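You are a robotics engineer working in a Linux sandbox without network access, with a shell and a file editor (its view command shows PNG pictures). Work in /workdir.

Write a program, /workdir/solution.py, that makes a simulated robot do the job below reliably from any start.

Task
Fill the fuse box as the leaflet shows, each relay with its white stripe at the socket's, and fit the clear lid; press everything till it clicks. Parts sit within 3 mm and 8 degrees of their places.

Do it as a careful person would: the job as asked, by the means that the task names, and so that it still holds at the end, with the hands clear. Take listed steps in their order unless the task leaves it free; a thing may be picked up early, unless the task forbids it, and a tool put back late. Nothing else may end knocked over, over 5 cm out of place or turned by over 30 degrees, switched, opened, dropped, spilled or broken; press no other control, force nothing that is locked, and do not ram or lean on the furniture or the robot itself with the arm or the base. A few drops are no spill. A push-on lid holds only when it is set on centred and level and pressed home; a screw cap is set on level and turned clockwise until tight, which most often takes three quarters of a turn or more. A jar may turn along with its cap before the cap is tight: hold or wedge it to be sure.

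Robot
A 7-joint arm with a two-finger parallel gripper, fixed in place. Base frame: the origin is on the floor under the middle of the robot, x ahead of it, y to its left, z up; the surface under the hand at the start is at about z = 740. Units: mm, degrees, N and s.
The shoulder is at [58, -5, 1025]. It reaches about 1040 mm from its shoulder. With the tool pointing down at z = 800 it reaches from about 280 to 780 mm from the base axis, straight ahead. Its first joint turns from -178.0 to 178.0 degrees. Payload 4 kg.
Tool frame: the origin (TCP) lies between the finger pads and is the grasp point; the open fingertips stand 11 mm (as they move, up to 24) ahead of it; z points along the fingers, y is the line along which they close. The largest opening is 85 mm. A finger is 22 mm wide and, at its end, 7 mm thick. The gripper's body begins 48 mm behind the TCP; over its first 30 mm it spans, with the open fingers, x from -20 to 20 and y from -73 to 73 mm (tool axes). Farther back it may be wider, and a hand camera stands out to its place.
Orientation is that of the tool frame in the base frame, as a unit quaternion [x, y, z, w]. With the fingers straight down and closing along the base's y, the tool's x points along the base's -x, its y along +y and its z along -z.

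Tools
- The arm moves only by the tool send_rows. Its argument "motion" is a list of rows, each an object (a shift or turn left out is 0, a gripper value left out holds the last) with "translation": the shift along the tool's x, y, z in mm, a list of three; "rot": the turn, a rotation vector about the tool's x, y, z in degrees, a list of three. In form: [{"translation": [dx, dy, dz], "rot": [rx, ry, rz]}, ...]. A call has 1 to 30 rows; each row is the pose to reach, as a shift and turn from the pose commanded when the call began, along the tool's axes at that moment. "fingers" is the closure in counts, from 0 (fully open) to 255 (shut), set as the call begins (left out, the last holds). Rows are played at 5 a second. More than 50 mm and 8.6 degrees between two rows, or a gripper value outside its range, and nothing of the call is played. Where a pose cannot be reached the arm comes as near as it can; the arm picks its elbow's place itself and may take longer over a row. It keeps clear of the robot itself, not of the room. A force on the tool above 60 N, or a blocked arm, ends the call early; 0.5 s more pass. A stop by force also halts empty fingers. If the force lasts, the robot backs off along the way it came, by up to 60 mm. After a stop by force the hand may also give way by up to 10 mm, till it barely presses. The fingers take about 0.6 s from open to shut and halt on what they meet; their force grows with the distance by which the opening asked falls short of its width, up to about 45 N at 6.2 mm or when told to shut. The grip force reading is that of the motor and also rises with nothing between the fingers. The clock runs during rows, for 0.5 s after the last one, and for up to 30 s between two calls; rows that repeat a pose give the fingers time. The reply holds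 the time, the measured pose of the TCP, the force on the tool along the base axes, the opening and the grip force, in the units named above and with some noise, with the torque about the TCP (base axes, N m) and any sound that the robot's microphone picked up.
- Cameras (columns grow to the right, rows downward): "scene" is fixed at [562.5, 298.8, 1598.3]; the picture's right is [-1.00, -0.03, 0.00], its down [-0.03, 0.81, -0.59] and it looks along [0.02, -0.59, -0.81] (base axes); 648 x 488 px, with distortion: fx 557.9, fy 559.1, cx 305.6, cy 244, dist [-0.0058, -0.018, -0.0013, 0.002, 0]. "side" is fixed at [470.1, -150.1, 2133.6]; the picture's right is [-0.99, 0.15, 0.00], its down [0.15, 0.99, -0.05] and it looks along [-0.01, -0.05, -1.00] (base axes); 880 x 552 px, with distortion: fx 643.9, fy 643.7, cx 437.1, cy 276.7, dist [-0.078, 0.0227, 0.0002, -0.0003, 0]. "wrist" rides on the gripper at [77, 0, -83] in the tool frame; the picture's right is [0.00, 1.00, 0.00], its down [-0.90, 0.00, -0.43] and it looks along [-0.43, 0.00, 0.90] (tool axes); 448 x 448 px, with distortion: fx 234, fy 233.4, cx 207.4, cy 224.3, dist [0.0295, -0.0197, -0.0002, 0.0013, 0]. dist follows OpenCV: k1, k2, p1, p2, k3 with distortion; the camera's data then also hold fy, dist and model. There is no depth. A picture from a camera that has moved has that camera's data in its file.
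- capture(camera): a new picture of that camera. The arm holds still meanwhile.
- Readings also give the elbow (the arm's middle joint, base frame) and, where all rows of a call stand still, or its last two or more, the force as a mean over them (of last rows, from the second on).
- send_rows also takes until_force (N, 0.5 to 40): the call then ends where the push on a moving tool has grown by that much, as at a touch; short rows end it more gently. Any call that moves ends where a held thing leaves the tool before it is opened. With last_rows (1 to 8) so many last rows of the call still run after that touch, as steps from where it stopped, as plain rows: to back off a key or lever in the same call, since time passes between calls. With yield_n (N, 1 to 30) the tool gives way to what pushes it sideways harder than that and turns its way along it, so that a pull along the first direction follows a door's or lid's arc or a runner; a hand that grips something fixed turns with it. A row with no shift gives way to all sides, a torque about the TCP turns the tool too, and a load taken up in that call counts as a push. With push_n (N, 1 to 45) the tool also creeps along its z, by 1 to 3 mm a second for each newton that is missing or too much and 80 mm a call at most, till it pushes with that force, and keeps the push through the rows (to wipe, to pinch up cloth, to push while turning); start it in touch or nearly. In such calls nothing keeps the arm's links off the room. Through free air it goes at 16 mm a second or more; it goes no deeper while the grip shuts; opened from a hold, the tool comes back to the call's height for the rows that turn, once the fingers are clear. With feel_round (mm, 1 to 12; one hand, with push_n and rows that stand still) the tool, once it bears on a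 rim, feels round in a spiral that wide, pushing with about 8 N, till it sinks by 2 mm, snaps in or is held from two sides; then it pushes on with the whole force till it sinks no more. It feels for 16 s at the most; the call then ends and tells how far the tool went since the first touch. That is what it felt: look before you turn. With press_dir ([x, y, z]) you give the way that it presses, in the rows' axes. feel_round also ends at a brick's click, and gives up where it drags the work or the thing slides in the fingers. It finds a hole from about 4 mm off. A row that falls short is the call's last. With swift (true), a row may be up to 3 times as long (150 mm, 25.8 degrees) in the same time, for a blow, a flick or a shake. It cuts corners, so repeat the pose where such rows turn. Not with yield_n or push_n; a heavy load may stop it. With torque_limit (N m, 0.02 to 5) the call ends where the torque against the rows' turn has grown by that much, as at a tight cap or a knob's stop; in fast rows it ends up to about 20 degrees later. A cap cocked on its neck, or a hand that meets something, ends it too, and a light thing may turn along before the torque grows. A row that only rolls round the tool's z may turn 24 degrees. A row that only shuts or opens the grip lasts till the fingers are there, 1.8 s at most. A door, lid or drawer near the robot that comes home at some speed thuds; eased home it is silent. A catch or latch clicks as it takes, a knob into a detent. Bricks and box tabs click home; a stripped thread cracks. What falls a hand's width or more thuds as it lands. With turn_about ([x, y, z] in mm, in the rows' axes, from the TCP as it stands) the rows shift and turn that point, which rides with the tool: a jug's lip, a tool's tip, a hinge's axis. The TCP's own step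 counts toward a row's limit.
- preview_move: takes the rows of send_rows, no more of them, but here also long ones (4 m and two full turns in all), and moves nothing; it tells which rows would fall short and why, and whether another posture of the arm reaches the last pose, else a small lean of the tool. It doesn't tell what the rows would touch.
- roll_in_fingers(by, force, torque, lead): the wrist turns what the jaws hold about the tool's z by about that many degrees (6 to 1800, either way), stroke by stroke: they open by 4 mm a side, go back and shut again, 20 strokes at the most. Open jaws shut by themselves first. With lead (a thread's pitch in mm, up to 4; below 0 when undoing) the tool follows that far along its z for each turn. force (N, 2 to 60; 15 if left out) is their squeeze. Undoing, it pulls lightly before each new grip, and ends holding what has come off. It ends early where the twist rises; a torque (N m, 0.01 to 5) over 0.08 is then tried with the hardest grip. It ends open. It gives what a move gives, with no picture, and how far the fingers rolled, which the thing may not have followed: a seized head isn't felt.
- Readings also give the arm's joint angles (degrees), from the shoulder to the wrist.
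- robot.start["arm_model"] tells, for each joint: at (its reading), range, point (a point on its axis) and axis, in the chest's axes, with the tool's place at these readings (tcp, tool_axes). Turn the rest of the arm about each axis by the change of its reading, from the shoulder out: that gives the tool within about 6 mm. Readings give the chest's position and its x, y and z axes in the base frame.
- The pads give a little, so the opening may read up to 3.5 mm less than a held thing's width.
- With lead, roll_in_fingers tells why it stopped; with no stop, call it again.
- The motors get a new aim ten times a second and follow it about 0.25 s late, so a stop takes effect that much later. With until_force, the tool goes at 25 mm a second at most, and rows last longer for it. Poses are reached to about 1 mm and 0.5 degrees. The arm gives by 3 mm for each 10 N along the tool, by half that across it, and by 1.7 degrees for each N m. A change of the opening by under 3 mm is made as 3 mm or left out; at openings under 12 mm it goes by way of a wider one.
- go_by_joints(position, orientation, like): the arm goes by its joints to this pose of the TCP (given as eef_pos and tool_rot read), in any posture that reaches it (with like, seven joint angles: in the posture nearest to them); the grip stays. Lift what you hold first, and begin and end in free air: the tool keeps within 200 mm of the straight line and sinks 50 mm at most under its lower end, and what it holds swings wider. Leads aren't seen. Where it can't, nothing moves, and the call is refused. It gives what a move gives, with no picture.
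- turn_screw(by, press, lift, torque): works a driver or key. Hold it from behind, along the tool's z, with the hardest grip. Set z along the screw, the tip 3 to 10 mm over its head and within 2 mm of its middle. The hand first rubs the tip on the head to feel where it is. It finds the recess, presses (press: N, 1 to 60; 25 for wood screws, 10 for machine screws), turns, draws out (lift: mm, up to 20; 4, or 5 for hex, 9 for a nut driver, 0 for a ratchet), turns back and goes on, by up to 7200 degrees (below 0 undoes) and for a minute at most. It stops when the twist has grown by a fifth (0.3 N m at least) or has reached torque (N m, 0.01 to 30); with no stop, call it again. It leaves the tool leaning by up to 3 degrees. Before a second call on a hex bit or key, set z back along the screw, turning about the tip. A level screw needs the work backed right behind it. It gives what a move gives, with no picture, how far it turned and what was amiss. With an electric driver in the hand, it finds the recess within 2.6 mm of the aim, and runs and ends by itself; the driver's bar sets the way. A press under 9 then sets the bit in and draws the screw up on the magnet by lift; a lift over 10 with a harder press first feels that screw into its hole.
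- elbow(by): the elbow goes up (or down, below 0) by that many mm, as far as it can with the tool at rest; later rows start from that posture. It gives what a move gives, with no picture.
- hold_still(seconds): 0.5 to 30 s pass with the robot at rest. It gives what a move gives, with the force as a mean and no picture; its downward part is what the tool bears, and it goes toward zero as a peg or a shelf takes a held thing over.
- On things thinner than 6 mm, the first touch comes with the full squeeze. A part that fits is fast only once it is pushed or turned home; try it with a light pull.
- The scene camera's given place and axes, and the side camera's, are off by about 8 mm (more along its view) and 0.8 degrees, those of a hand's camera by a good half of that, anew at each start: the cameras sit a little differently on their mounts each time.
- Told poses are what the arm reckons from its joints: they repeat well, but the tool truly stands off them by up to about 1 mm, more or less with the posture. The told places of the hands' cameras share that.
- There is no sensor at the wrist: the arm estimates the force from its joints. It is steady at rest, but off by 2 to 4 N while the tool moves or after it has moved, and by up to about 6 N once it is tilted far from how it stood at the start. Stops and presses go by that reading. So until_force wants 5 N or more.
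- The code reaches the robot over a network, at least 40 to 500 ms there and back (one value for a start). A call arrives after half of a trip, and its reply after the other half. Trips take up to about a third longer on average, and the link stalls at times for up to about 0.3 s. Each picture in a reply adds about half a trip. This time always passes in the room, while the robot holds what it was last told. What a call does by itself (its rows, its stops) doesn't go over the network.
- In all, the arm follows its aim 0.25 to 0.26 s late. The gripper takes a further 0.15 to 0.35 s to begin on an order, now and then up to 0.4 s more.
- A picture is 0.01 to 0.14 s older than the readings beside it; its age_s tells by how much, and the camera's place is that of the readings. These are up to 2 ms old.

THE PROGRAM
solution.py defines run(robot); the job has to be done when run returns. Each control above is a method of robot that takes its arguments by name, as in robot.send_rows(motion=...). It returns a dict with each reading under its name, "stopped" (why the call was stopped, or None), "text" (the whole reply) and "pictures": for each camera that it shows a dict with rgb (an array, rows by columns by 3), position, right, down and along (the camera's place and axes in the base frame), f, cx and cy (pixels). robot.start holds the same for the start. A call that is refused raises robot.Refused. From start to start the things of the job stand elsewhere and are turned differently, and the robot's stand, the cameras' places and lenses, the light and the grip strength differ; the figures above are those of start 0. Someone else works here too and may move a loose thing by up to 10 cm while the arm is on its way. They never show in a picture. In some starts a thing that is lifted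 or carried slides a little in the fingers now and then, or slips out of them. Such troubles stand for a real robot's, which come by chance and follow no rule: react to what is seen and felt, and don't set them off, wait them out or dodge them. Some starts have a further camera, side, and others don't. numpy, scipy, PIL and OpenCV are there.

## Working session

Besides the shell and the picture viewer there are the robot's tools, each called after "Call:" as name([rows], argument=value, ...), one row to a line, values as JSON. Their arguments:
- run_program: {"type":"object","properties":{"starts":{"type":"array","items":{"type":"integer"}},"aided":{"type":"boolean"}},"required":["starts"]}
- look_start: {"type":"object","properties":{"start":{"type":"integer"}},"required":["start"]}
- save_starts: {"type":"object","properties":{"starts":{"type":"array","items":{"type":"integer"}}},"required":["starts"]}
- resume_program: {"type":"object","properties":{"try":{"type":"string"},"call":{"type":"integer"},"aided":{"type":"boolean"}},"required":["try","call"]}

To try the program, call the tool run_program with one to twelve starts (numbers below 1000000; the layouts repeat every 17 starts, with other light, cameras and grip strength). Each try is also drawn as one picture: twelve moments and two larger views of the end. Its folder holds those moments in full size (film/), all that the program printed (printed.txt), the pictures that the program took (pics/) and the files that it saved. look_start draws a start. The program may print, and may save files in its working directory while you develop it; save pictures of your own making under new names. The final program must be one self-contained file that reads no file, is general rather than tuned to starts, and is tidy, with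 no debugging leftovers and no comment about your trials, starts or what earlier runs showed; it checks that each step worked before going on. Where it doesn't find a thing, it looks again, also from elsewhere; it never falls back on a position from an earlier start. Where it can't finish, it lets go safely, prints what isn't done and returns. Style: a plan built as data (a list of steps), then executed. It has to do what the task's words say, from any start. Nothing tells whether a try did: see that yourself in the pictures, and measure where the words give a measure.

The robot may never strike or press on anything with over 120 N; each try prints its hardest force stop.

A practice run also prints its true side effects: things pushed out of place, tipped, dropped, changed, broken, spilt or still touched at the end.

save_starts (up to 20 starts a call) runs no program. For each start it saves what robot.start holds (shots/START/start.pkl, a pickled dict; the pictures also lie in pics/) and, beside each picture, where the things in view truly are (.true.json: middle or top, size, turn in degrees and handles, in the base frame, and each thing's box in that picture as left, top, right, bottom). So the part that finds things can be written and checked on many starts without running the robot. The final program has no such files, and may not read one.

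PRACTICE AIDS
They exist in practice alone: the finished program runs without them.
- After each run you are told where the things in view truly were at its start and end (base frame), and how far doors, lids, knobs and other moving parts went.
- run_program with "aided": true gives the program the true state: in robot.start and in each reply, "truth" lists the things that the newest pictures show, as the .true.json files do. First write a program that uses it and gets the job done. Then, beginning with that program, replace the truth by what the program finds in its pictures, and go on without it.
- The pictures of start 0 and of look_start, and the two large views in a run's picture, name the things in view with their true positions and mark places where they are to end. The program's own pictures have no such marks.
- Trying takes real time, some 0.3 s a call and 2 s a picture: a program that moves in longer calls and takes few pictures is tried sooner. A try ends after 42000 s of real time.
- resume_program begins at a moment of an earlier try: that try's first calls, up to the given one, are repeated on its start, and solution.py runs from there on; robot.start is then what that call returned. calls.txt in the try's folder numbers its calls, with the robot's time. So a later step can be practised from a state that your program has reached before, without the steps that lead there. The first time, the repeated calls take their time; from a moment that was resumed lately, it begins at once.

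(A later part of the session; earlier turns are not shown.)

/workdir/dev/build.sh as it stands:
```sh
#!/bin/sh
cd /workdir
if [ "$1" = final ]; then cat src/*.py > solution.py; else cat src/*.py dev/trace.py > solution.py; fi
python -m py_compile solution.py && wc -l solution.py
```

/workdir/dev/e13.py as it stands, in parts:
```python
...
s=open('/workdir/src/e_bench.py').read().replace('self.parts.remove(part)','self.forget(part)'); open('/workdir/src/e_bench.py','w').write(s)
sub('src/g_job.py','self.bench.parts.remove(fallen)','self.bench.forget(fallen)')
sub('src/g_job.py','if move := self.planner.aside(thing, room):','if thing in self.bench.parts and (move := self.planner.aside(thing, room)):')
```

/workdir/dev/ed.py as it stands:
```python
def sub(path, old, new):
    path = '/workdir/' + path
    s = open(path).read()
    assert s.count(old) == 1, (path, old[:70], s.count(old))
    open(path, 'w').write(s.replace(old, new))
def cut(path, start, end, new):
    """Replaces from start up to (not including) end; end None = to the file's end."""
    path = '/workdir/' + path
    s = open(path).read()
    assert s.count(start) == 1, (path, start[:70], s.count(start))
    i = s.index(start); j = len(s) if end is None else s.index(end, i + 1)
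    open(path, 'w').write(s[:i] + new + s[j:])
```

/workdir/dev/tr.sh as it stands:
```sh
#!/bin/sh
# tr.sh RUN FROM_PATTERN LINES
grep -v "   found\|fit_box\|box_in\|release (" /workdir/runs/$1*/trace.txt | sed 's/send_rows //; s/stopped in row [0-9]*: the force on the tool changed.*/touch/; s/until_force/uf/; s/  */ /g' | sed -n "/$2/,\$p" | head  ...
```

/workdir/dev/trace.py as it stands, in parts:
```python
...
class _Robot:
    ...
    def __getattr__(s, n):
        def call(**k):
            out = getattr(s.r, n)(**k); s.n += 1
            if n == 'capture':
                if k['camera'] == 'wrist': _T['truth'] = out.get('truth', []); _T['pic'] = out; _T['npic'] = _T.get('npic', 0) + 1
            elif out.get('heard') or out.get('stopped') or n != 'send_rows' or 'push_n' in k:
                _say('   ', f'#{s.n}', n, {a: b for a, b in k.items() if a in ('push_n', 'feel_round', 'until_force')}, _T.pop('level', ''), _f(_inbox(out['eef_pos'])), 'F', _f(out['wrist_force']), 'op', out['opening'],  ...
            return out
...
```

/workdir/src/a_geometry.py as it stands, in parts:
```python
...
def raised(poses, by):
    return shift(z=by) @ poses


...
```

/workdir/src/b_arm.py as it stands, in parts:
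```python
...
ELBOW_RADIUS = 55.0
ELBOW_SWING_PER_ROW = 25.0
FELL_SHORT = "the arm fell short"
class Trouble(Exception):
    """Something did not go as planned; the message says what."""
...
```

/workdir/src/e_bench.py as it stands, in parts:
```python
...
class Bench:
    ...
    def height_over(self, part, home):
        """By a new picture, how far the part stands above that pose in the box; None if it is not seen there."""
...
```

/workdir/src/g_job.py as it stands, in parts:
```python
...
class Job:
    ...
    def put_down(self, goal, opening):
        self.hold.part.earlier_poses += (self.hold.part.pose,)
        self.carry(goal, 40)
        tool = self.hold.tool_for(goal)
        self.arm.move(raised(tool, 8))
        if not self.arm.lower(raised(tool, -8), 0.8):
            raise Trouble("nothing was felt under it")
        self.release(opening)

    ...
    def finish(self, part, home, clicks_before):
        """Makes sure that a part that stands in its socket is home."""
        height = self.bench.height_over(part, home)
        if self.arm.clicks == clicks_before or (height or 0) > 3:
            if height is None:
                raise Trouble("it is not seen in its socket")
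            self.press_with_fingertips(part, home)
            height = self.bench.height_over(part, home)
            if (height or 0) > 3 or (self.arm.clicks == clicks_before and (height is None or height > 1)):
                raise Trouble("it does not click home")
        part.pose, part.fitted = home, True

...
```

Call:
run_program(starts=[51,42,43,45,52,39,40,41])

```text
start 51: the program ran to its end; ended at 1563 s after 885 calls; force stops 0; side effects: none; picture: runs/046_start51/film.png
truly, at the start (base frame, mm): grey relay middle [747.0, -47.0, 767.0], turned -135.0 degrees; blue relay middle [593.0, -74.0, 754.0], turned 92.0 degrees; grey relay middle [741.0, 19.0, 763.0], turned 126.0 degrees; orange relay middle [704.0, -89.0, 767.0], turned -135.0 degrees; yellow fuse middle [335.0, -389.0, 755.0], turned 134.0 degrees; red fuse middle [504.0, -393.0, 755.0], turned -177.0 degrees; green fuse middle [409.0, -504.0, 755.0], turned 143.0 degrees; pink fuse middle [355.0, -252.0, 746.0], turned 80.0 degrees; green fuse middle [307.0, -325.0, 746.0], turned -179.0 degrees; blue fuse middle [296.0, -531.0, 746.0], turned -119.0 degrees; pink fuse middle [435.0, -449.0, 755.0], turned 13.0 degrees; clear lid middle [817.0, -160.0, 781.0], turned -135.0 degrees
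truly, at the end (base frame, mm): grey relay middle [689.0, -283.0, 800.0], turned -135.0 degrees; blue relay middle [662.0, -310.0, 800.0], turned -135.0 degrees; grey relay middle [635.0, -337.0, 800.0], turned -135.0 degrees; orange relay middle [608.0, -364.0, 800.0], turned -135.0 degrees; yellow fuse middle [658.0, -240.0, 793.0], turned -135.0 degrees; red fuse middle [642.0, -255.0, 793.0], turned 45.0 degrees; green fuse middle [596.0, -302.0, 793.0], turned 45.0 degrees; pink fuse middle [611.0, -286.0, 793.0], turned 45.0 degrees; green fuse middle [627.0, -271.0, 793.0], turned 45.0 degrees; blue fuse middle [580.0, -317.0, 793.0], turned 45.0 degrees; pink fuse middle [565.0, -333.0, 793.0], turned 45.0 degrees; clear lid middle [630.0, -305.0, 807.0], turned -135.0 degrees; engine fuse box middle [630.0, -305.0, 777.0], turned -135.0 degrees; fuse box board middle [619.0, -294.0, 744.0], turned -135.0 degrees; white fuse middle [492.0, -450.0, 761.0], turned -135.0 degrees
second pink 30 A fuse: the fingers closed to 14.0 mm, not 12 mm
all parts and the lid have clicked home
calls 885 pictures 150 cpu 98

start 42: the program ran to its end; ended at 1843 s after 929 calls; force stops 0; side effects: none; picture: runs/046_start42/film.png
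truly, at the start (base frame, mm): grey relay middle [747.0, -47.0, 767.0], turned -135.0 degrees; blue relay middle [634.0, -137.0, 763.0], turned -15.0 degrees; grey relay middle [842.0, 23.0, 754.0], turned 6.0 degrees; orange relay middle [704.0, -89.0, 767.0], turned -135.0 degrees; yellow fuse middle [408.0, -404.0, 755.0], turned 64.0 degrees; red fuse middle [546.0, -433.0, 755.0], turned -7.0 degrees; green fuse middle [435.0, -584.0, 755.0], turned 34.0 degrees; pink fuse middle [373.0, -312.0, 747.0], turned 167.0 degrees; green fuse middle [471.0, -422.0, 755.0], turned -75.0 degrees; blue fuse middle [379.0, -495.0, 755.0], turned 64.0 degrees; pink fuse middle [501.0, -482.0, 755.0], turned 15.0 degrees; clear lid middle [853.0, -129.0, 781.0], turned -115.0 degrees
truly, at the end (base frame, mm): grey relay middle [689.0, -284.0, 800.0], turned -135.0 degrees; blue relay middle [662.0, -310.0, 800.0], turned -135.0 degrees; grey relay middle [635.0, -337.0, 800.0], turned -136.0 degrees; orange relay middle [608.0, -364.0, 800.0], turned -135.0 degrees; yellow fuse middle [658.0, -240.0, 793.0], turned 45.0 degrees; red fuse middle [642.0, -255.0, 793.0], turned 45.0 degrees; green fuse middle [596.0, -302.0, 793.0], turned 45.0 degrees; pink fuse middle [611.0, -286.0, 793.0], turned 45.0 degrees; green fuse middle [627.0, -271.0, 793.0], turned 45.0 degrees; blue fuse middle [580.0, -317.0, 793.0], turned 45.0 degrees; pink fuse middle [565.0, -333.0, 793.0], turned 45.0 degrees; clear lid middle [630.0, -305.0, 807.0], turned -135.0 degrees; engine fuse box middle [630.0, -305.0, 777.0], turned -135.0 degrees; fuse box board middle [619.0, -294.0, 744.0], turned -135.0 degrees; white fuse middle [492.0, -450.0, 761.0], turned -135.0 degrees
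all parts and the lid have clicked home
calls 929 pictures 166 cpu 90

start 43: the program ran to its end; ended at 1966 s after 918 calls; force stops 0; side effects: none; picture: runs/046_start43/film.png
truly, at the start (base frame, mm): grey relay middle [511.0, 395.0, 767.0], turned -90.0 degrees; blue relay middle [465.0, 215.0, 763.0], turned -180.0 degrees; grey relay middle [515.0, 468.0, 763.0], turned 2.0 degrees; orange relay middle [511.0, 335.0, 767.0], turned -90.0 degrees; yellow fuse middle [537.0, -104.0, 755.0], turned 22.0 degrees; red fuse middle [633.0, -14.0, 755.0], turned -78.0 degrees; green fuse middle [680.0, -157.0, 755.0], turned 89.0 degrees; pink fuse middle [497.0, -20.0, 755.0], turned 18.0 degrees; green fuse middle [536.0, -70.0, 761.0], turned -90.0 degrees; blue fuse middle [514.0, -240.0, 747.0], turned 108.0 degrees; pink fuse middle [565.0, -142.0, 755.0], turned -96.0 degrees; clear lid middle [612.0, 358.0, 781.0], turned 87.0 degrees; white fuse middle [616.0, -70.0, 761.0], turned -90.0 degrees; engine fuse box middle [611.0, 130.0, 777.0], turned -90.0 degrees; fuse box board middle [596.0, 130.0, 744.0], turned -90.0 degrees
truly, at the end (base frame, mm): grey relay middle [637.0, 187.0, 800.0], turned -90.0 degrees; blue relay middle [637.0, 149.0, 800.0], turned -90.0 degrees; grey relay middle [637.0, 111.0, 800.0], turned -90.0 degrees; orange relay middle [637.0, 73.0, 800.0], turned -90.0 degrees; yellow fuse middle [584.0, 196.0, 793.0], turned 90.0 degrees; red fuse middle [584.0, 174.0, 793.0], turned -90.0 degrees; green fuse middle [584.0, 108.0, 793.0], turned -90.0 degrees; pink fuse middle [584.0, 130.0, 793.0], turned 90.0 degrees; green fuse middle [584.0, 152.0, 793.0], turned -90.0 degrees; blue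 fuse middle [585.0, 86.0, 793.0], turned 90.0 degrees; pink fuse middle [585.0, 64.0, 793.0], turned -90.0 degrees; clear lid middle [610.0, 130.0, 807.0], turned -90.0 degrees; engine fuse box middle [610.0, 130.0, 777.0], turned -90.0 degrees; fuse box board middle [596.0, 130.0, 744.0], turned -90.0 degrees; white fuse middle [616.0, -70.0, 761.0], turned -90.0 degrees; fuse box leaflet middle [861.0, 130.0, 873.0], turned -90.0 degrees
blue relay into FAN: it is not where it was
blue relay into FAN: it is not where it was
all parts and the lid have clicked home
calls 918 pictures 167 cpu 125

start 45: the program ran to its end; ended at 1713 s after 924 calls; force stops 0; side effects: none; picture: runs/046_start45/film.png
truly, at the start (base frame, mm): grey relay middle [711.0, -82.0, 767.0], turned -135.0 degrees; blue relay middle [521.0, -160.0, 756.0], turned 128.0 degrees; grey relay middle [761.0, -67.0, 763.0], turned -73.0 degrees; orange relay middle [669.0, -125.0, 767.0], turned -135.0 degrees; yellow fuse middle [330.0, -421.0, 755.0], turned -19.0 degrees; red fuse middle [511.0, -466.0, 755.0], turned -52.0 degrees; green fuse middle [349.0, -519.0, 755.0], turned 59.0 degrees; pink fuse middle [374.0, -371.0, 755.0], turned -85.0 degrees; green fuse middle [344.0, -385.0, 755.0], turned -113.0 degrees; blue fuse middle [305.0, -528.0, 755.0], turned -135.0 degrees; pink fuse middle [414.0, -492.0, 755.0], turned 81.0 degrees; clear lid middle [765.0, -221.0, 781.0], turned -130.0 degrees; white fuse middle [457.0, -485.0, 761.0], turned -135.0 degrees
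truly, at the end (base frame, mm): grey relay middle [654.0, -319.0, 800.0], turned -135.0 degrees; blue relay middle [627.0, -346.0, 800.0], turned -135.0 degrees; grey relay middle [600.0, -373.0, 800.0], turned -135.0 degrees; orange relay middle [573.0, -399.0, 800.0], turned -135.0 degrees; yellow fuse middle [622.0, -275.0, 793.0], turned 45.0 degrees; red fuse middle [607.0, -290.0, 793.0], turned -135.0 degrees; green fuse middle [560.0, -337.0, 793.0], turned 45.0 degrees; pink fuse middle [576.0, -322.0, 793.0], turned 45.0 degrees; green fuse middle [591.0, -306.0, 793.0], turned 45.0 degrees; blue fuse middle [545.0, -353.0, 793.0], turned -135.0 degrees; pink fuse middle [529.0, -368.0, 793.0], turned 45.0 degrees; clear lid middle [594.0, -340.0, 807.0], turned -135.0 degrees; engine fuse box middle [594.0, -340.0, 777.0], turned -135.0 degrees; fuse box board middle [584.0, -329.0, 744.0], turned -135.0 degrees; white fuse middle [456.0, -485.0, 761.0], turned -135.0 degrees
all parts and the lid have clicked home
calls 924 pictures 161 cpu 99

start 52: the program ran to its end; ended at 1676 s after 865 calls; force stops 0; side effects: none; picture: runs/046_start52/film.png
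truly, at the start (base frame, mm): grey relay middle [747.0, -47.0, 767.0], turned -135.0 degrees; blue relay middle [552.0, -126.0, 757.0], turned 135.0 degrees; grey relay middle [829.0, -22.0, 763.0], turned -1.0 degrees; orange relay middle [704.0, -89.0, 767.0], turned -135.0 degrees; yellow fuse middle [365.0, -371.0, 755.0], turned 138.0 degrees; red fuse middle [560.0, -451.0, 755.0], turned -98.0 degrees; green fuse middle [269.0, -491.0, 746.0], turned 123.0 degrees; pink fuse middle [427.0, -320.0, 755.0], turned -85.0 degrees; green fuse middle [435.0, -393.0, 761.0], turned -135.0 degrees; blue fuse middle [324.0, -498.0, 755.0], turned -17.0 degrees; pink fuse middle [402.0, -509.0, 755.0], turned -3.0 degrees; clear lid middle [817.0, -160.0, 781.0], turned -135.0 degrees; engine fuse box middle [630.0, -305.0, 777.0], turned -135.0 degrees; fuse box board middle [619.0, -294.0, 744.0], turned -135.0 degrees; white fuse middle [492.0, -450.0, 761.0], turned -135.0 degrees
truly, at the end (base frame, mm): grey relay middle [689.0, -283.0, 800.0], turned -135.0 degrees; blue relay middle [662.0, -310.0, 800.0], turned -135.0 degrees; grey relay middle [635.0, -337.0, 800.0], turned -135.0 degrees; orange relay middle [608.0, -364.0, 800.0], turned -135.0 degrees; yellow fuse middle [658.0, -240.0, 793.0], turned -135.0 degrees; red fuse middle [642.0, -255.0, 793.0], turned 45.0 degrees; green fuse middle [596.0, -302.0, 793.0], turned -135.0 degrees; pink fuse middle [611.0, -286.0, 793.0], turned 45.0 degrees; green fuse middle [627.0, -271.0, 793.0], turned -135.0 degrees; blue fuse middle [580.0, -317.0, 793.0], turned 45.0 degrees; pink fuse middle [565.0, -333.0, 793.0], turned 45.0 degrees; clear lid middle [630.0, -305.0, 807.0], turned -135.0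 degrees; engine fuse box middle [630.0, -305.0, 777.0], turned -135.0 degrees; fuse box board middle [619.0, -294.0, 744.0], turned -135.0 degrees; white fuse middle [492.0, -450.0, 761.0], turned -135.0 degrees
all parts and the lid have clicked home
calls 865 pictures 151 cpu 101

start 39: the program ran to its end; ended at 1704 s after 937 calls; force stops 0; side effects: none; picture: runs/046_start39/film.png
truly, at the start (base frame, mm): grey relay middle [641.0, -153.0, 767.0], turned -135.0 degrees; blue relay middle [490.0, -194.0, 758.0], turned 150.0 degrees; grey relay middle [691.0, -92.0, 763.0], turned 19.0 degrees; orange relay middle [598.0, -195.0, 767.0], turned -135.0 degrees; yellow fuse middle [270.0, -492.0, 755.0], turned 96.0 degrees; red fuse middle [454.0, -528.0, 755.0], turned -115.0 degrees; green fuse middle [272.0, -572.0, 755.0], turned -129.0 degrees; pink fuse middle [288.0, -424.0, 755.0], turned -86.0 degrees; green fuse middle [304.0, -501.0, 755.0], turned 124.0 degrees; blue fuse middle [184.0, -497.0, 746.0], turned 124.0 degrees; pink fuse middle [318.0, -569.0, 755.0], turned -56.0 degrees; clear lid middle [738.0, -241.0, 781.0], turned -5.0 degrees; white fuse middle [386.0, -556.0, 761.0], turned -135.0 degrees; engine fuse box middle [524.0, -411.0, 777.0], turned -135.0 degrees; fuse box board middle [513.0, -400.0, 744.0], turned -135.0 degrees
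truly, at the end (base frame, mm): grey relay middle [583.0, -389.0, 800.0], turned -135.0 degrees; blue relay middle [556.0, -416.0, 800.0], turned -136.0 degrees; grey relay middle [529.0, -443.0, 800.0], turned -135.0 degrees; orange relay middle [503.0, -470.0, 800.0], turned -135.0 degrees; yellow fuse middle [552.0, -346.0, 793.0], turned -135.0 degrees; red fuse middle [536.0, -361.0, 793.0], turned -135.0 degrees; green fuse middle [490.0, -408.0, 793.0], turned 45.0 degrees; pink fuse middle [505.0, -392.0, 793.0], turned 45.0 degrees; green fuse middle [521.0, -377.0, 793.0], turned 45.0 degrees; blue fuse middle [474.0, -424.0, 793.0], turned 45.0 degrees; pink fuse middle [459.0, -439.0, 793.0], turned 45.0 degrees; clear lid middle [524.0, -411.0, 807.0], turned 45.0 degrees; engine fuse box middle [524.0, -411.0, 777.0], turned -135.0 degrees; fuse box board middle [513.0, -400.0, 744.0], turned -135.0 degrees; white fuse middle [386.0, -556.0, 761.0], turned -135.0 degrees
yellow 60 A fuse: stopped in row 2: the held thing left the tool; the commanded pose is now the measured one
first pink 30 A fuse: it is not where it was
all parts and the lid have clicked home
calls 937 pictures 175 cpu 103

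start 40: the program ran to its end; ended at 1958 s after 1108 calls; force stops 0; side effects: none; picture: runs/046_start40/film.png
truly, at the start (base frame, mm): grey relay middle [711.0, -153.0, 767.0], turned -135.0 degrees; blue relay middle [507.0, -216.0, 758.0], turned 121.0 degrees; grey relay middle [792.0, -164.0, 763.0], turned -164.0 degrees; orange relay middle [669.0, -195.0, 767.0], turned -135.0 degrees; yellow fuse middle [317.0, -368.0, 746.0], turned -130.0 degrees; red fuse middle [529.0, -546.0, 755.0], turned -63.0 degrees; green fuse middle [299.0, -646.0, 747.0], turned 115.0 degrees; pink fuse middle [443.0, -446.0, 755.0], turned 168.0 degrees; green fuse middle [395.0, -493.0, 755.0], turned 104.0 degrees; blue fuse middle [298.0, -528.0, 755.0], turned -102.0 degrees; pink fuse middle [411.0, -571.0, 755.0], turned 171.0 degrees; clear lid middle [763.0, -294.0, 781.0], turned 126.0 degrees; engine fuse box middle [595.0, -411.0, 777.0], turned -135.0 degrees; fuse box board middle [584.0, -400.0, 744.0], turned -135.0 degrees; white fuse middle [457.0, -556.0, 761.0], turned -135.0 degrees
truly, at the end (base frame, mm): grey relay middle [654.0, -389.0, 800.0], turned -135.0 degrees; blue relay middle [627.0, -416.0, 800.0], turned -135.0 degrees; grey relay middle [600.0, -443.0, 800.0], turned -135.0 degrees; orange relay middle [573.0, -470.0, 800.0], turned -135.0 degrees; yellow fuse middle [623.0, -346.0, 793.0], turned 45.0 degrees; red fuse middle [607.0, -361.0, 793.0], turned 45.0 degrees; green fuse middle [560.0, -408.0, 793.0], turned 45.0 degrees; pink fuse middle [576.0, -392.0, 793.0], turned 45.0 degrees; green fuse middle [592.0, -377.0, 793.0], turned 45.0 degrees; blue fuse middle [545.0, -423.0, 793.0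], turned 45.0 degrees; pink fuse middle [529.0, -439.0, 793.0], turned 45.0 degrees; clear lid middle [594.0, -411.0, 807.0], turned 45.0 degrees; engine fuse box middle [594.0, -411.0, 777.0], turned -135.0 degrees; fuse box board middle [584.0, -400.0, 744.0], turned -135.0 degrees; white fuse middle [456.0, -556.0, 761.0], turned -135.0 degrees
second green 40 A fuse: stopped in row 17: the held thing left the tool; the commanded pose is now the measured one
all parts and the lid have clicked home
calls 1108 pictures 204 cpu 113

start 41: the program ran to its end; ended at 2084 s after 1092 calls; force stops 1, the hardest at 61 N; side effects: none; picture: runs/046_start41/film.png
truly, at the start (base frame, mm): grey relay middle [711.0, -153.0, 767.0], turned -135.0 degrees; blue relay middle [566.0, -166.0, 754.0], turned -16.0 degrees; grey relay middle [742.0, -78.0, 763.0], turned 40.0 degrees; orange relay middle [669.0, -195.0, 767.0], turned -135.0 degrees; yellow fuse middle [380.0, -576.0, 755.0], turned -28.0 degrees; red fuse middle [472.0, -524.0, 755.0], turned 178.0 degrees; green fuse middle [371.0, -699.0, 752.0], turned 100.0 degrees; pink fuse middle [433.0, -438.0, 755.0], turned 143.0 degrees; green fuse middle [321.0, -450.0, 753.0], turned 73.0 degrees; blue fuse middle [301.0, -549.0, 755.0], turned 77.0 degrees; pink fuse middle [399.0, -599.0, 755.0], turned -158.0 degrees; clear lid middle [782.0, -266.0, 781.0], turned -135.0 degrees; white fuse middle [457.0, -556.0, 761.0], turned -135.0 degrees; engine fuse box middle [595.0, -411.0, 777.0], turned -135.0 degrees; fuse box board middle [584.0, -400.0, 744.0], turned -135.0 degrees
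truly, at the end (base frame, mm): grey relay middle [600.0, -443.0, 800.0], turned -135.0 degrees; blue relay middle [627.0, -416.0, 800.0], turned -135.0 degrees; grey relay middle [654.0, -390.0, 800.0], turned -135.0 degrees; orange relay middle [573.0, -470.0, 800.0], turned -135.0 degrees; yellow fuse middle [623.0, -346.0, 793.0], turned 45.0 degrees; red fuse middle [607.0, -361.0, 793.0], turned 45.0 degrees; green fuse middle [561.0, -408.0, 793.0], turned 45.0 degrees; pink fuse middle [576.0, -392.0, 793.0], turned 45.0 degrees; green fuse middle [592.0, -377.0, 793.0], turned 45.0 degrees; blue fuse middle [545.0, -424.0, 794.0], turned 46.0 degrees; pink fuse middle [530.0, -439.0, 793.0], turned 45.0 degrees; clear lid middle [595.0, -411.0, 807.0], turned -135.0 degrees; engine fuse box middle [595.0, -411.0, 777.0], turned -135.0 degrees; fuse box board middle [584.0, -400.0, 744.0], turned -135.0 degrees; white fuse middle [457.0, -556.0, 761.0], turned -135.0 degrees
grey relay into LAMP: it is not where it was
first green 40 A fuse: nothing was felt under it
while getting clear: nothing was felt under it
while getting clear: nothing was felt under it
second green 40 A fuse: it is not where it was
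blue 20 A fuse: nothing was felt under it
all parts and the lid have clicked home
calls 1092 pictures 195 cpu 119
```

```bash
cd /workdir; grep -h "ELBOW\|fell short\|UNWIND\|not serving" runs/046*/trace.txt | cut -c1-90 | tr '\n' ';' | cut -c1-3500; echo; echo; dev/tr.sh 046_start41 "STEP first green" 42 160; echo; dev/tr.sh 046_start41 "STEP blue 20" 36 160
```

```text
[774]   UNWIND (-47.1,56.3,25.2,73.6,-70.7,50.3,-151.3);[625]    ELBOW 353 > 482 rows 7 j3 -65;[925]    ELBOW 183 > 531 rows 14 j3 -58;[1217]    ELBOW 432 > 475 rows 4 j3 -49;[1169]    ELBOW 322 > 488 rows 8 j3 -45;[1175]    not serving (-100.1,49.7,-13.7,115.1,-105.0,39.8,164.5);[680]    ELBOW 148 > 490 rows 15 j3 -59;[952]    ELBOW 390 > 481 rows 5 j3 -60;[1317]    ELBOW 421 > 501 rows 4 j3 -54;


[1169] STEP first green 40 A fuse
[1171] #597 elbow {} (-44.6,-25.6,138.3) F (0.0,-0.7,-1.3) op 85.2 
[1186] inspect #604 pic113 green fuse (222.9,-167.7,0.9) tilt 68 13
[1186] pick cost 12.0 w 14.0 op 32.0 tilt 19>55 to (200.0,-125.0,12.0) up 1 short 0.0
[1194] confirm pic114 green fuse (224.8,-167.7,1.0) tilt 68
[1212] carry #620 pic115 green fuse (199.4,-124.8,46.8) tilt 0 op 13.9 shift (-4.1,-0.1,2.8) 0.1
[1218] TROUBLE in advance nothing was felt under it
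[1221] carry #626 pic116 green fuse (199.9,-125.4,51.1) tilt 0 op 13.9 shift (-4.4,-0.1,3.0) 0.2
[1230] carry #632 pic117 green fuse (200.2,-124.5,52.3) tilt 0 op 13.9 shift (-4.3,-0.1,2.9) 0.3
[1238] #636 {'uf': 6.0} (218.1,-136.2,22.6) F (0.6,1.0,1.3) op 13.9 touch
[1268] inspect #649 pic120 green fuse (203.7,-125.7,11.8) tilt 0 13
[1268] pick cost 5.1 w 12.0 op 30.0 tilt 0>0 to (-22.0,-26.0,44.0) up 1 short 0
[1277] confirm pic121 green fuse (202.7,-125.5,11.8) tilt 0
[1289] carry #661 pic122 green fuse (-21.6,-25.7,79.3) tilt 0 op 12.1 shift (-0.0,0.0,-0.9) 0.0
[1297] #669 {'uf': 6.0} (-23.0,-25.9,75.7) F (0.4,-1.0,0.0) op 12.1 touch
[1301] #670 {'uf': 15.0} 15 (-23.0,-25.4,69.5) F (0.9,-1.5,0.1) op 12.1 snap touch
[1304] set_in True (-0.1,-0.1,0.8)
[1307] height pic123 0.7 green fuse (-22.0,-26.0,44.0) tilt 0
[1307] STEP first pink 30 A fuse
[1309] #675 elbow {} (-22.6,-27.5,129.7) F (-1.8,0.9,-2.0) op 85.2 
[1326] #682 elbow {} (90.2,-122.9,55.0) F (-2.2,0.0,-2.0) op 85.2 
[1330] inspect #684 pic126 pink fuse (134.5,-95.0,8.1) tilt 88 14
[1330] pick cost 10.6 w 14.0 op 32.0 tilt 33>55 to (150.0,-90.0,12.0) up 1 short 0.0
[1345] confirm pic127 pink fuse (133.6,-95.8,7.9) tilt 88
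[1366] carry #702 pic128 pink fuse (149.5,-90.5,53.3) tilt 0 op 13.9 shift (1.4,-0.0,-0.9) 0.0
[1367] #704 {'uf': 6.0} (167.9,-99.3,23.5) F (-0.9,-0.1,0.5) op 13.9 touch
[1376] #708 elbow {} (167.2,-100.2,83.6) F (-0.1,-1.6,-0.1) op 85.2 
[1395] inspect #716 pic131 pink fuse (152.1,-87.5,11.9) tilt 0 14
[1395] pick cost 5.1 w 12.0 op 30.0 tilt 0>0 to (0.0,-26.0,44.0) up 1 short 0
[1406] confirm pic132 pink fuse (151.5,-86.9,11.9) tilt 0
[1416] #728 elbow {} (152.2,-87.1,97.0) F (0.1,-0.5,-3.3) op 12.1 
[1422] carry #731 pic133 pink fuse (-0.2,-24.8,78.9) tilt 0 op 12.1 shift (0.0,-0.0,-0.7) 0.0
[1430] #738 {'uf': 6.0} (0.5,-26.3,75.0) F (1.4,-0.1,0.8) op 12.1 touch
[1433] #739 {'uf': 15.0} 15 (0.2,-25.8,68.5) F (3.9,-2.4,0.0) op 12.1 snap touch
[1436] set_in True (-0.2,-0.6,0.0)
[1438] height pic134 0.8 pink fuse (0.0,-26.0,44.0) tilt 0
[1438] STEP second green 40 A fuse
[1457] inspect #752 pic137 green fuse (364.7,45.3,1.4) tilt 70 14
[1457] pick cost 15.0 w 24.0 op 30.0 tilt 21>25 to (125.0,-125.0,6.0) up 0 short 0.0
[1464] confirm pic138 green fuse (363.1,46.2,1.5) tilt 70
[1488] carry #769 pic139 green fuse (125.0,-125.2,46.0) tilt 90 op 23.9 shift (-0.1,0.0,0.2) 0.0
[1489] #771 {'uf': 6.0} (128.1,-119.0,28.5) F (0.4,1.3,1.3) op 23.9 touch

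[1649] STEP blue 20 A fuse
[1651] #856 elbow {} (21.2,-25.6,129.8) F (-0.3,0.4,-1.3) op 85.2 
[1669] inspect #864 pic159 blue fuse (307.8,-110.6,5.8) tilt 90 14
[1669] pick cost 5.6 w 14.0 op 32.0 tilt 0>0 to (225.0,-90.0,6.0) up 0 short 0.0
[1679] confirm pic160 blue fuse (306.2,-110.1,5.6) tilt 90
[1694] carry #879 pic161 blue fuse (225.7,-89.6,45.0) tilt 90 op 13.9 shift (-0.1,0.1,0.9) 0.0
[1696] #881 {'uf': 6.0} (225.2,-89.7,27.0) F (-1.1,0.1,-0.5) op 13.9 touch
[1710] #889 elbow {} (271.7,-110.3,52.8) F (-0.7,-0.2,0.3) op 85.2 
[1720] inspect #893 pic164 blue fuse (225.8,-88.8,5.3) tilt 90 14
[1720] pick cost 13.6 w 14.0 op 32.0 tilt 30>60 to (200.0,-90.0,12.0) up 1 short 0.0
[1731] confirm pic165 blue fuse (227.0,-88.1,5.6) tilt 90
[1748] carry #908 pic166 blue fuse (199.1,-89.8,49.2) tilt 0 op 13.9 shift (-2.0,0.0,1.1) 0.1
[1755] TROUBLE in advance nothing was felt under it
[1756] #912 elbow {} (221.0,-102.1,60.0) F (0.1,-0.1,-0.5) op 13.9 
[1760] carry #915 pic167 blue fuse (199.4,-90.2,51.0) tilt 0 op 13.9 shift (-1.9,0.1,1.1) 0.1
[1761] #917 {'uf': 6.0} (220.5,-101.4,21.7) F (-1.3,0.5,1.6) op 13.9 touch
[1790] inspect #929 pic170 blue fuse (203.8,-89.6,12.1) tilt 0 14
[1790] pick cost 5.1 w 12.0 op 30.0 tilt 0>0 to (44.0,-26.0,44.0) up 1 short 0
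[1797] confirm pic171 blue fuse (202.7,-89.5,12.1) tilt 0
[1810] #943 elbow {} (202.6,-88.6,96.6) F (-1.2,0.5,-1.7) op 12.1 
[1816] carry #946 pic172 blue fuse (44.1,-25.8,79.0) tilt 0 op 12.1 shift (0.0,0.0,-0.7) 0.0
[1821] #951 {'uf': 6.0} (43.8,-25.7,74.8) F (-0.2,1.4,-0.1) op 12.1 touch
[1824] #952 {'uf': 15.0} 15 (44.0,-25.3,69.3) F (1.6,-1.8,-5.0) op 12.1 snap touch
[1827] set_in True (0.4,-0.2,1.6)
[1830] height pic173 0.1 blue fuse (44.0,-26.0,44.0) tilt 0
[1830] STEP second pink 30 A fuse
[1832] #957 elbow {} (43.8,-25.7,132.3) F (0.1,0.2,-1.4) op 85.2 
[1838] #960 elbow {} (221.7,-18.5,55.3) F (-0.6,-0.3,0.4) op 85.2 
[1846] inspect #965 pic176 pink fuse (270.2,-4.3,5.2) tilt 90 14
[1846] pick cost 6.0 w 14.0 op 32.0 tilt 0>0 to (175.0,-90.0,6.0) up 0 short 0.0
[1853] confirm pic177 pink fuse (270.4,-4.7,5.2) tilt 90
[1870] carry #979 pic178 pink fuse (174.5,-89.5,46.0) tilt 90 op 13.9 shift (-0.0,0.0,0.3) 0.0
[1872] #981 {'uf': 6.0} (175.4,-89.7,27.2) F (-1.1,1.5,0.7) op 13.9 touch
[1898] inspect #993 pic181 pink fuse (175.7,-89.8,5.1) tilt 90 14
[1898] pick cost 13.3 w 14.0 op 32.0 tilt 30>60 to (150.0,-90.0,12.0) up 1 short 0.0
[1910] confirm pic182 pink fuse (175.1,-89.1,5.2) tilt 90
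```

```bash
cd /workdir; dev/tr.sh 046_start41 "STEP clear lid" 36 160; echo; dev/tr.sh 046_start43 "STEP blue relay" 14 260; grep "found blue relay" runs/046_start43/trace.txt; echo; grep -h "FINGERTIPS" runs/046*/trace.txt | wc -l; grep -h "carry #" runs/046*/trace.txt | sed -E 's/.*shift \((.*)\) .*/\1/' | awk -F, '{d=sqrt($1*$1+$3*$3); h[int(d)]++} END {for (k in h) print k, h[k]}' | sort -n | tr '\n' ';'
```

```text
[2004] STEP clear lid
[2007] #1053 elbow {} (65.6,-24.3,128.2) F (-1.0,1.4,1.1) op 85.2 
[2026] inspect #1062 pic192 clear lid (-234.5,29.4,31.9) tilt 0 14
[2026] pick cost 7.9 w 48.0 op 66.0 tilt 15>15 to (0.0,0.0,50.0) up 1 short 0
[2036] confirm pic193 clear lid (-236.2,28.9,31.7) tilt 0
[2054] carry #1078 pic194 clear lid (0.3,-1.1,109.9) tilt 0 op 48.0 shift (-0.1,0.2,0.2) 0.2
[2063] #1085 {'uf': 6.0} (0.6,-0.2,100.7) F (-1.1,0.2,0.0) op 48.0 touch
[2067] #1086 {'uf': 15.0} 15 (0.6,0.0,101.1) F (-1.1,0.8,0.7) op 48.0 touch
[2069] #1087 {'uf': 25.0} 25 (0.4,-0.0,100.7) F (-1.1,1.1,1.2) op 48.0 touch
[2073] #1088 {'uf': 35.0} 35 (0.7,0.1,99.6) F (-2.5,1.4,2.4) op 48.0 snap touch
[2077] set_in True (0.7,-0.9,-0.6)
[2080] height pic195 -0.7 clear lid (0.0,0.0,57.8) tilt 0

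[188] STEP blue relay into FAN
[205] TROUBLE in inspect it is not where it was
[232] TROUBLE in inspect it is not where it was
[256] inspect #106 pic34 blue relay (-29.6,-127.4,13.8) tilt 90 13
[256] pick cost 2.4 w 28.0 op 46.0 tilt 0>0 to (-25.0,-125.0,14.0) up 0 short 0.0
[270] confirm pic35 blue relay (-29.8,-127.3,13.7) tilt 90
[291] carry #123 pic36 blue relay (-19.9,-126.1,52.8) tilt 90 op 28.1 shift (-0.0,-0.1,0.5) 0.1
[293] #125 {'uf': 6.0} (-24.5,-124.9,28.7) F (-4.1,1.2,1.2) op 28.1 touch
[316] inspect #135 pic39 blue relay (-18.9,-124.7,13.6) tilt 90 13
[316] pick cost 6.3 w 28.0 op 46.0 tilt 45>45 to (-25.0,-125.0,23.5) up 1 short 0.0
[326] confirm pic40 blue relay (-18.2,-124.3,13.5) tilt 90
[339] #148 elbow {} (-37.9,-124.6,87.5) F (-3.2,2.7,1.9) op 28.1 
[356] carry #153 pic41 blue relay (-25.3,-125.3,58.3) tilt 1 op 28.1 shift (-0.4,-0.0,-0.4) 0.1
[357] #155 {'uf': 6.0} (-36.3,-131.6,37.2) F (-1.2,0.6,4.1) op 28.1 touch
[84]    found blue relay (-84.4,-146.2,13.6) 90

2
0 167;1 40;2 3;3 1;4 1;5 2;7 2;
```

```bash
cd /workdir; grep -h -A9 FINGERTIPS runs/046*/trace.txt | sed 's/send_rows //; s/  */ /g' | cut -c1-170; for f in runs/046*/trace.txt; do grep -A1 "carry #" $f | grep -v box_in | awk -v f=$f '/shift/ {s=$0; sub(/.*shift \(/,"",s); split(s,a,","); if (a[1]^2+a[3]^2>9) print substr(f,6,11), $0}'; done | cut -c1-150
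```

```text
[469] FINGERTIPS
[474] #242 {'until_force': 6.0} (-18.1,28.2,95.6) F (-2.4,0.5,3.2) op 0.0 stopped in row 14: the force on the tool changed by as much as was ask
[477] #243 {'until_force': 25.0} 25 (-18.5,28.2,95.5) F (-1.7,0.4,2.5) op 0.0 stopped in row 14: the force on the tool changed by as much as was ask
[481] #244 {'until_force': 35.0} 35 (-18.8,28.4,95.4) F (-2.8,1.0,3.3) op 0.0 stopped in row 19: the force on the tool changed by as much as was ask
[487] #246 {'until_force': 27.799999999999997} 43 (-18.9,28.6,95.4) F (-2.2,0.8,3.9) op 0.0 stopped in row 15: the force on the tool changed by as much as was ask
[492] #248 {'until_force': 33.599999999999994} 50 (-19.0,28.6,95.4) F (-2.3,0.3,4.5) op 0.0 stopped in row 19: the force on the tool changed by as much as was ask
[498] #250 {'until_force': 40.0} 56 (-18.9,29.6,95.6) F (-1.4,-1.7,4.6) op 0.0 stopped in row 21: the force on the tool passed its limit at 61 N (the
[506] box_in (-0.3,0.6,-0.2)
[506] height pic55 0.6 blue relay (-19.0,27.0,50.8) tilt 0
[506] STEP grey relay into HORN
--
[1121] FINGERTIPS
[1123] #579 elbow {} (-44.6,-27.3,129.7) F (-0.3,-2.0,-0.2) op 0.0 
[1138] #584 {'until_force': 6.0} (-43.8,-26.1,79.6) F (-1.5,0.7,1.8) op 0.0 stopped in row 14: the force on the tool changed by as much as was ask
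[1141] #585 {'until_force': 25.0} 25 (-43.8,-26.4,79.2) F (-2.1,1.0,0.1) op 0.0 stopped in row 14: the force on the tool changed by as much as was ask
[1144] #586 {'until_force': 35.0} 35 (-44.0,-26.1,79.3) F (-2.5,1.6,2.2) op 0.0 stopped in row 18: the force on the tool changed by as much as was ask
[1150] #588 {'until_force': 28.500000000000004} 43 (-44.3,-25.3,79.2) F (-2.5,0.7,1.4) op 0.0 stopped in row 16: the force on the tool changed by as much as was ask
[1156] #590 {'until_force': 33.9} 50 (-44.5,-25.1,79.3) F (-1.8,0.9,2.0) op 0.0 stopped in row 18: the force on the tool changed by as much as was ask
[1162] #592 {'until_force': 39.4} 56 (-44.8,-25.1,79.4) F (-2.1,1.0,3.3) op 0.0 stopped in row 21: the force on the tool changed by as much as was ask
[1169] box_in (0.6,-1.0,-0.3)
[1169] height pic110 -1.2 red fuse (-44.0,-26.0,44.0) tilt 0
046_start40 [1934]    carry #1095 pic203 clear lid (0.2,0.2,103.5) tilt 0 op 13.9 shift (-0.1,0.1,7.0) 0.0
046_start41 [153]    carry #76 pic27 grey relay (-44.9,-124.9,46.2) tilt 90 op 27.9 shift (-0.0,0.0,7.4) 0.0
046_start41 [390]    carry #196 pic48 blue relay (-49.8,-124.6,54.4) tilt 1 op 27.9 shift (2.7,0.1,2.6) 0.2
046_start41 [1212]    carry #620 pic115 green fuse (199.4,-124.8,46.8) tilt 0 op 13.9 shift (-4.1,-0.1,2.8) 0.1
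046_start41 [1221]    carry #626 pic116 green fuse (199.9,-125.4,51.1) tilt 0 op 13.9 shift (-4.4,-0.1,3.0) 0.2
046_start41 [1230]    carry #632 pic117 green fuse (200.2,-124.5,52.3) tilt 0 op 13.9 shift (-4.3,-0.1,2.9) 0.3
```

```bash
cd /workdir; grep -h -B11 FINGERTIPS runs/046_start41/trace.txt | sed 's/send_rows //; s/  */ /g; s/stopped in row [0-9]*: the force on the tool changed.*/touch/' | cut -c1-150; grep -h "set_in True" runs/046*/trace.txt | wc -l;  grep -c snap runs/046*/trace.txt | tr '\n' ' '; grep -h "op [0-9.]* [a-z\[]" runs/046*/trace.txt | grep '#.*F (' | sed -E 's/.* op [0-9.]+ //; s/ ?stopped.*//' | sort | uniq -c
```

```text
[419] confirm pic52 blue relay (-52.8,-126.0,17.3) tilt 0
[444] carry #224 pic53 blue relay (-19.9,27.4,84.6) tilt 0 op 27.9 shift (0.2,0.0,1.8) 0.1
[444] box_in (0.4,-0.4,-0.0)
[452] #232 {'until_force': 6.0} (-20.5,26.3,94.6) F (-1.1,0.7,-0.6) op 27.9 touch
[456] #233 {'until_force': 15.0} 15 (-21.1,27.0,92.3) F (-1.3,1.9,0.2) op 27.9 touch
[458] #234 {'until_force': 25.0} 25 (-21.5,27.2,89.5) F (-1.2,0.3,-0.2) op 27.9 touch
[462] #235 {'until_force': 35.0} 35 (-21.9,26.7,84.5) F (-1.5,0.7,1.1) op 27.9 snap touch
[466] set_in True (-1.6,-0.7,-0.7)
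[466] release (-20.0,25.8,50.1)
[469] box_in (0.7,-0.3,0.1)
[469] height pic54 3.6 blue relay (-19.0,27.0,50.8) tilt 0
[469] FINGERTIPS
--
[1083] inspect #553 pic106 red fuse (28.2,-122.3,11.8) tilt 0 13
[1083] pick cost 5.1 w 12.0 op 30.0 tilt 0>0 to (-44.0,-26.0,44.0) up 1 short 0
[1090] confirm pic107 red fuse (27.2,-122.1,11.7) tilt 0
[1108] carry #569 pic108 red fuse (-44.1,-26.0,78.2) tilt 0 op 12.1 shift (-0.0,-0.0,-0.9) 0.0
[1108] box_in (-0.7,0.3,0.0)
[1112] #573 {'until_force': 6.0} (-44.8,-25.9,74.6) F (-0.3,0.0,1.1) op 12.1 touch
[1115] #574 {'until_force': 15.000000000000002} 15 (-44.9,-25.5,68.7) F (1.8,-2.3,0.1) op 12.1 snap touch
[1118] set_in True (-0.3,-0.1,1.4)
[1118] release (-44.9,-25.8,45.5)
[1121] box_in (0.2,0.6,0.2)
[1121] height pic109 4.0 red fuse (-44.0,-26.0,44.0) tilt 0
[1121] FINGERTIPS
96
runs/046_start39/trace.txt:12 runs/046_start40/trace.txt:12 runs/046_start41/trace.txt:12 runs/046_start42/trace.txt:12 runs/046_start43/trace.txt:12 runs/046_start45/trace.txt:12 runs/046_start51/trace.txt:12 runs/046_start52/trace.txt:12      96 snap
```

```bash
cd /workdir/dev; python - <<'E'
from ed import *
sub('src/b_arm.py','ELBOW_SWING_PER_ROW = 25.0','ELBOW_SWING_PER_ROW = 35.0')
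f='src/g_job.py'
sub(f,'raised(tool, -8), 0.8','raised(tool, -15), 0.8')
sub(f,'''            height = self.bench.height_over(part, home)
            if (height or 0) > 3 or (self.arm.clicks == clicks_before and (height is None or height > 1)):
                raise Trouble("it does not click home")
''','''        if self.arm.clicks == clicks_before:
            height = self.bench.height_over(part, home)
            if height is None or height > 1:
                raise Trouble("it does not click home")
''')
E
cd ..; sed -n '/def finish/,/def home_under/p' src/g_job.py; dev/build.sh; cp -r src keep/src_047
```

```text
    def finish(self, part, home, clicks_before):
        """Makes sure that a part that stands in its socket is home."""
        height = self.bench.height_over(part, home)
        if self.arm.clicks == clicks_before or (height or 0) > 3:
            if height is None:
                raise Trouble("it is not seen in its socket")
            self.press_with_fingertips(part, home)
        if self.arm.clicks == clicks_before:
            height = self.bench.height_over(part, home)
            if height is None or height > 1:
                raise Trouble("it does not click home")
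        part.pose, part.fitted = home, True

    def home_under(self, part, step):
1981 solution.py
```

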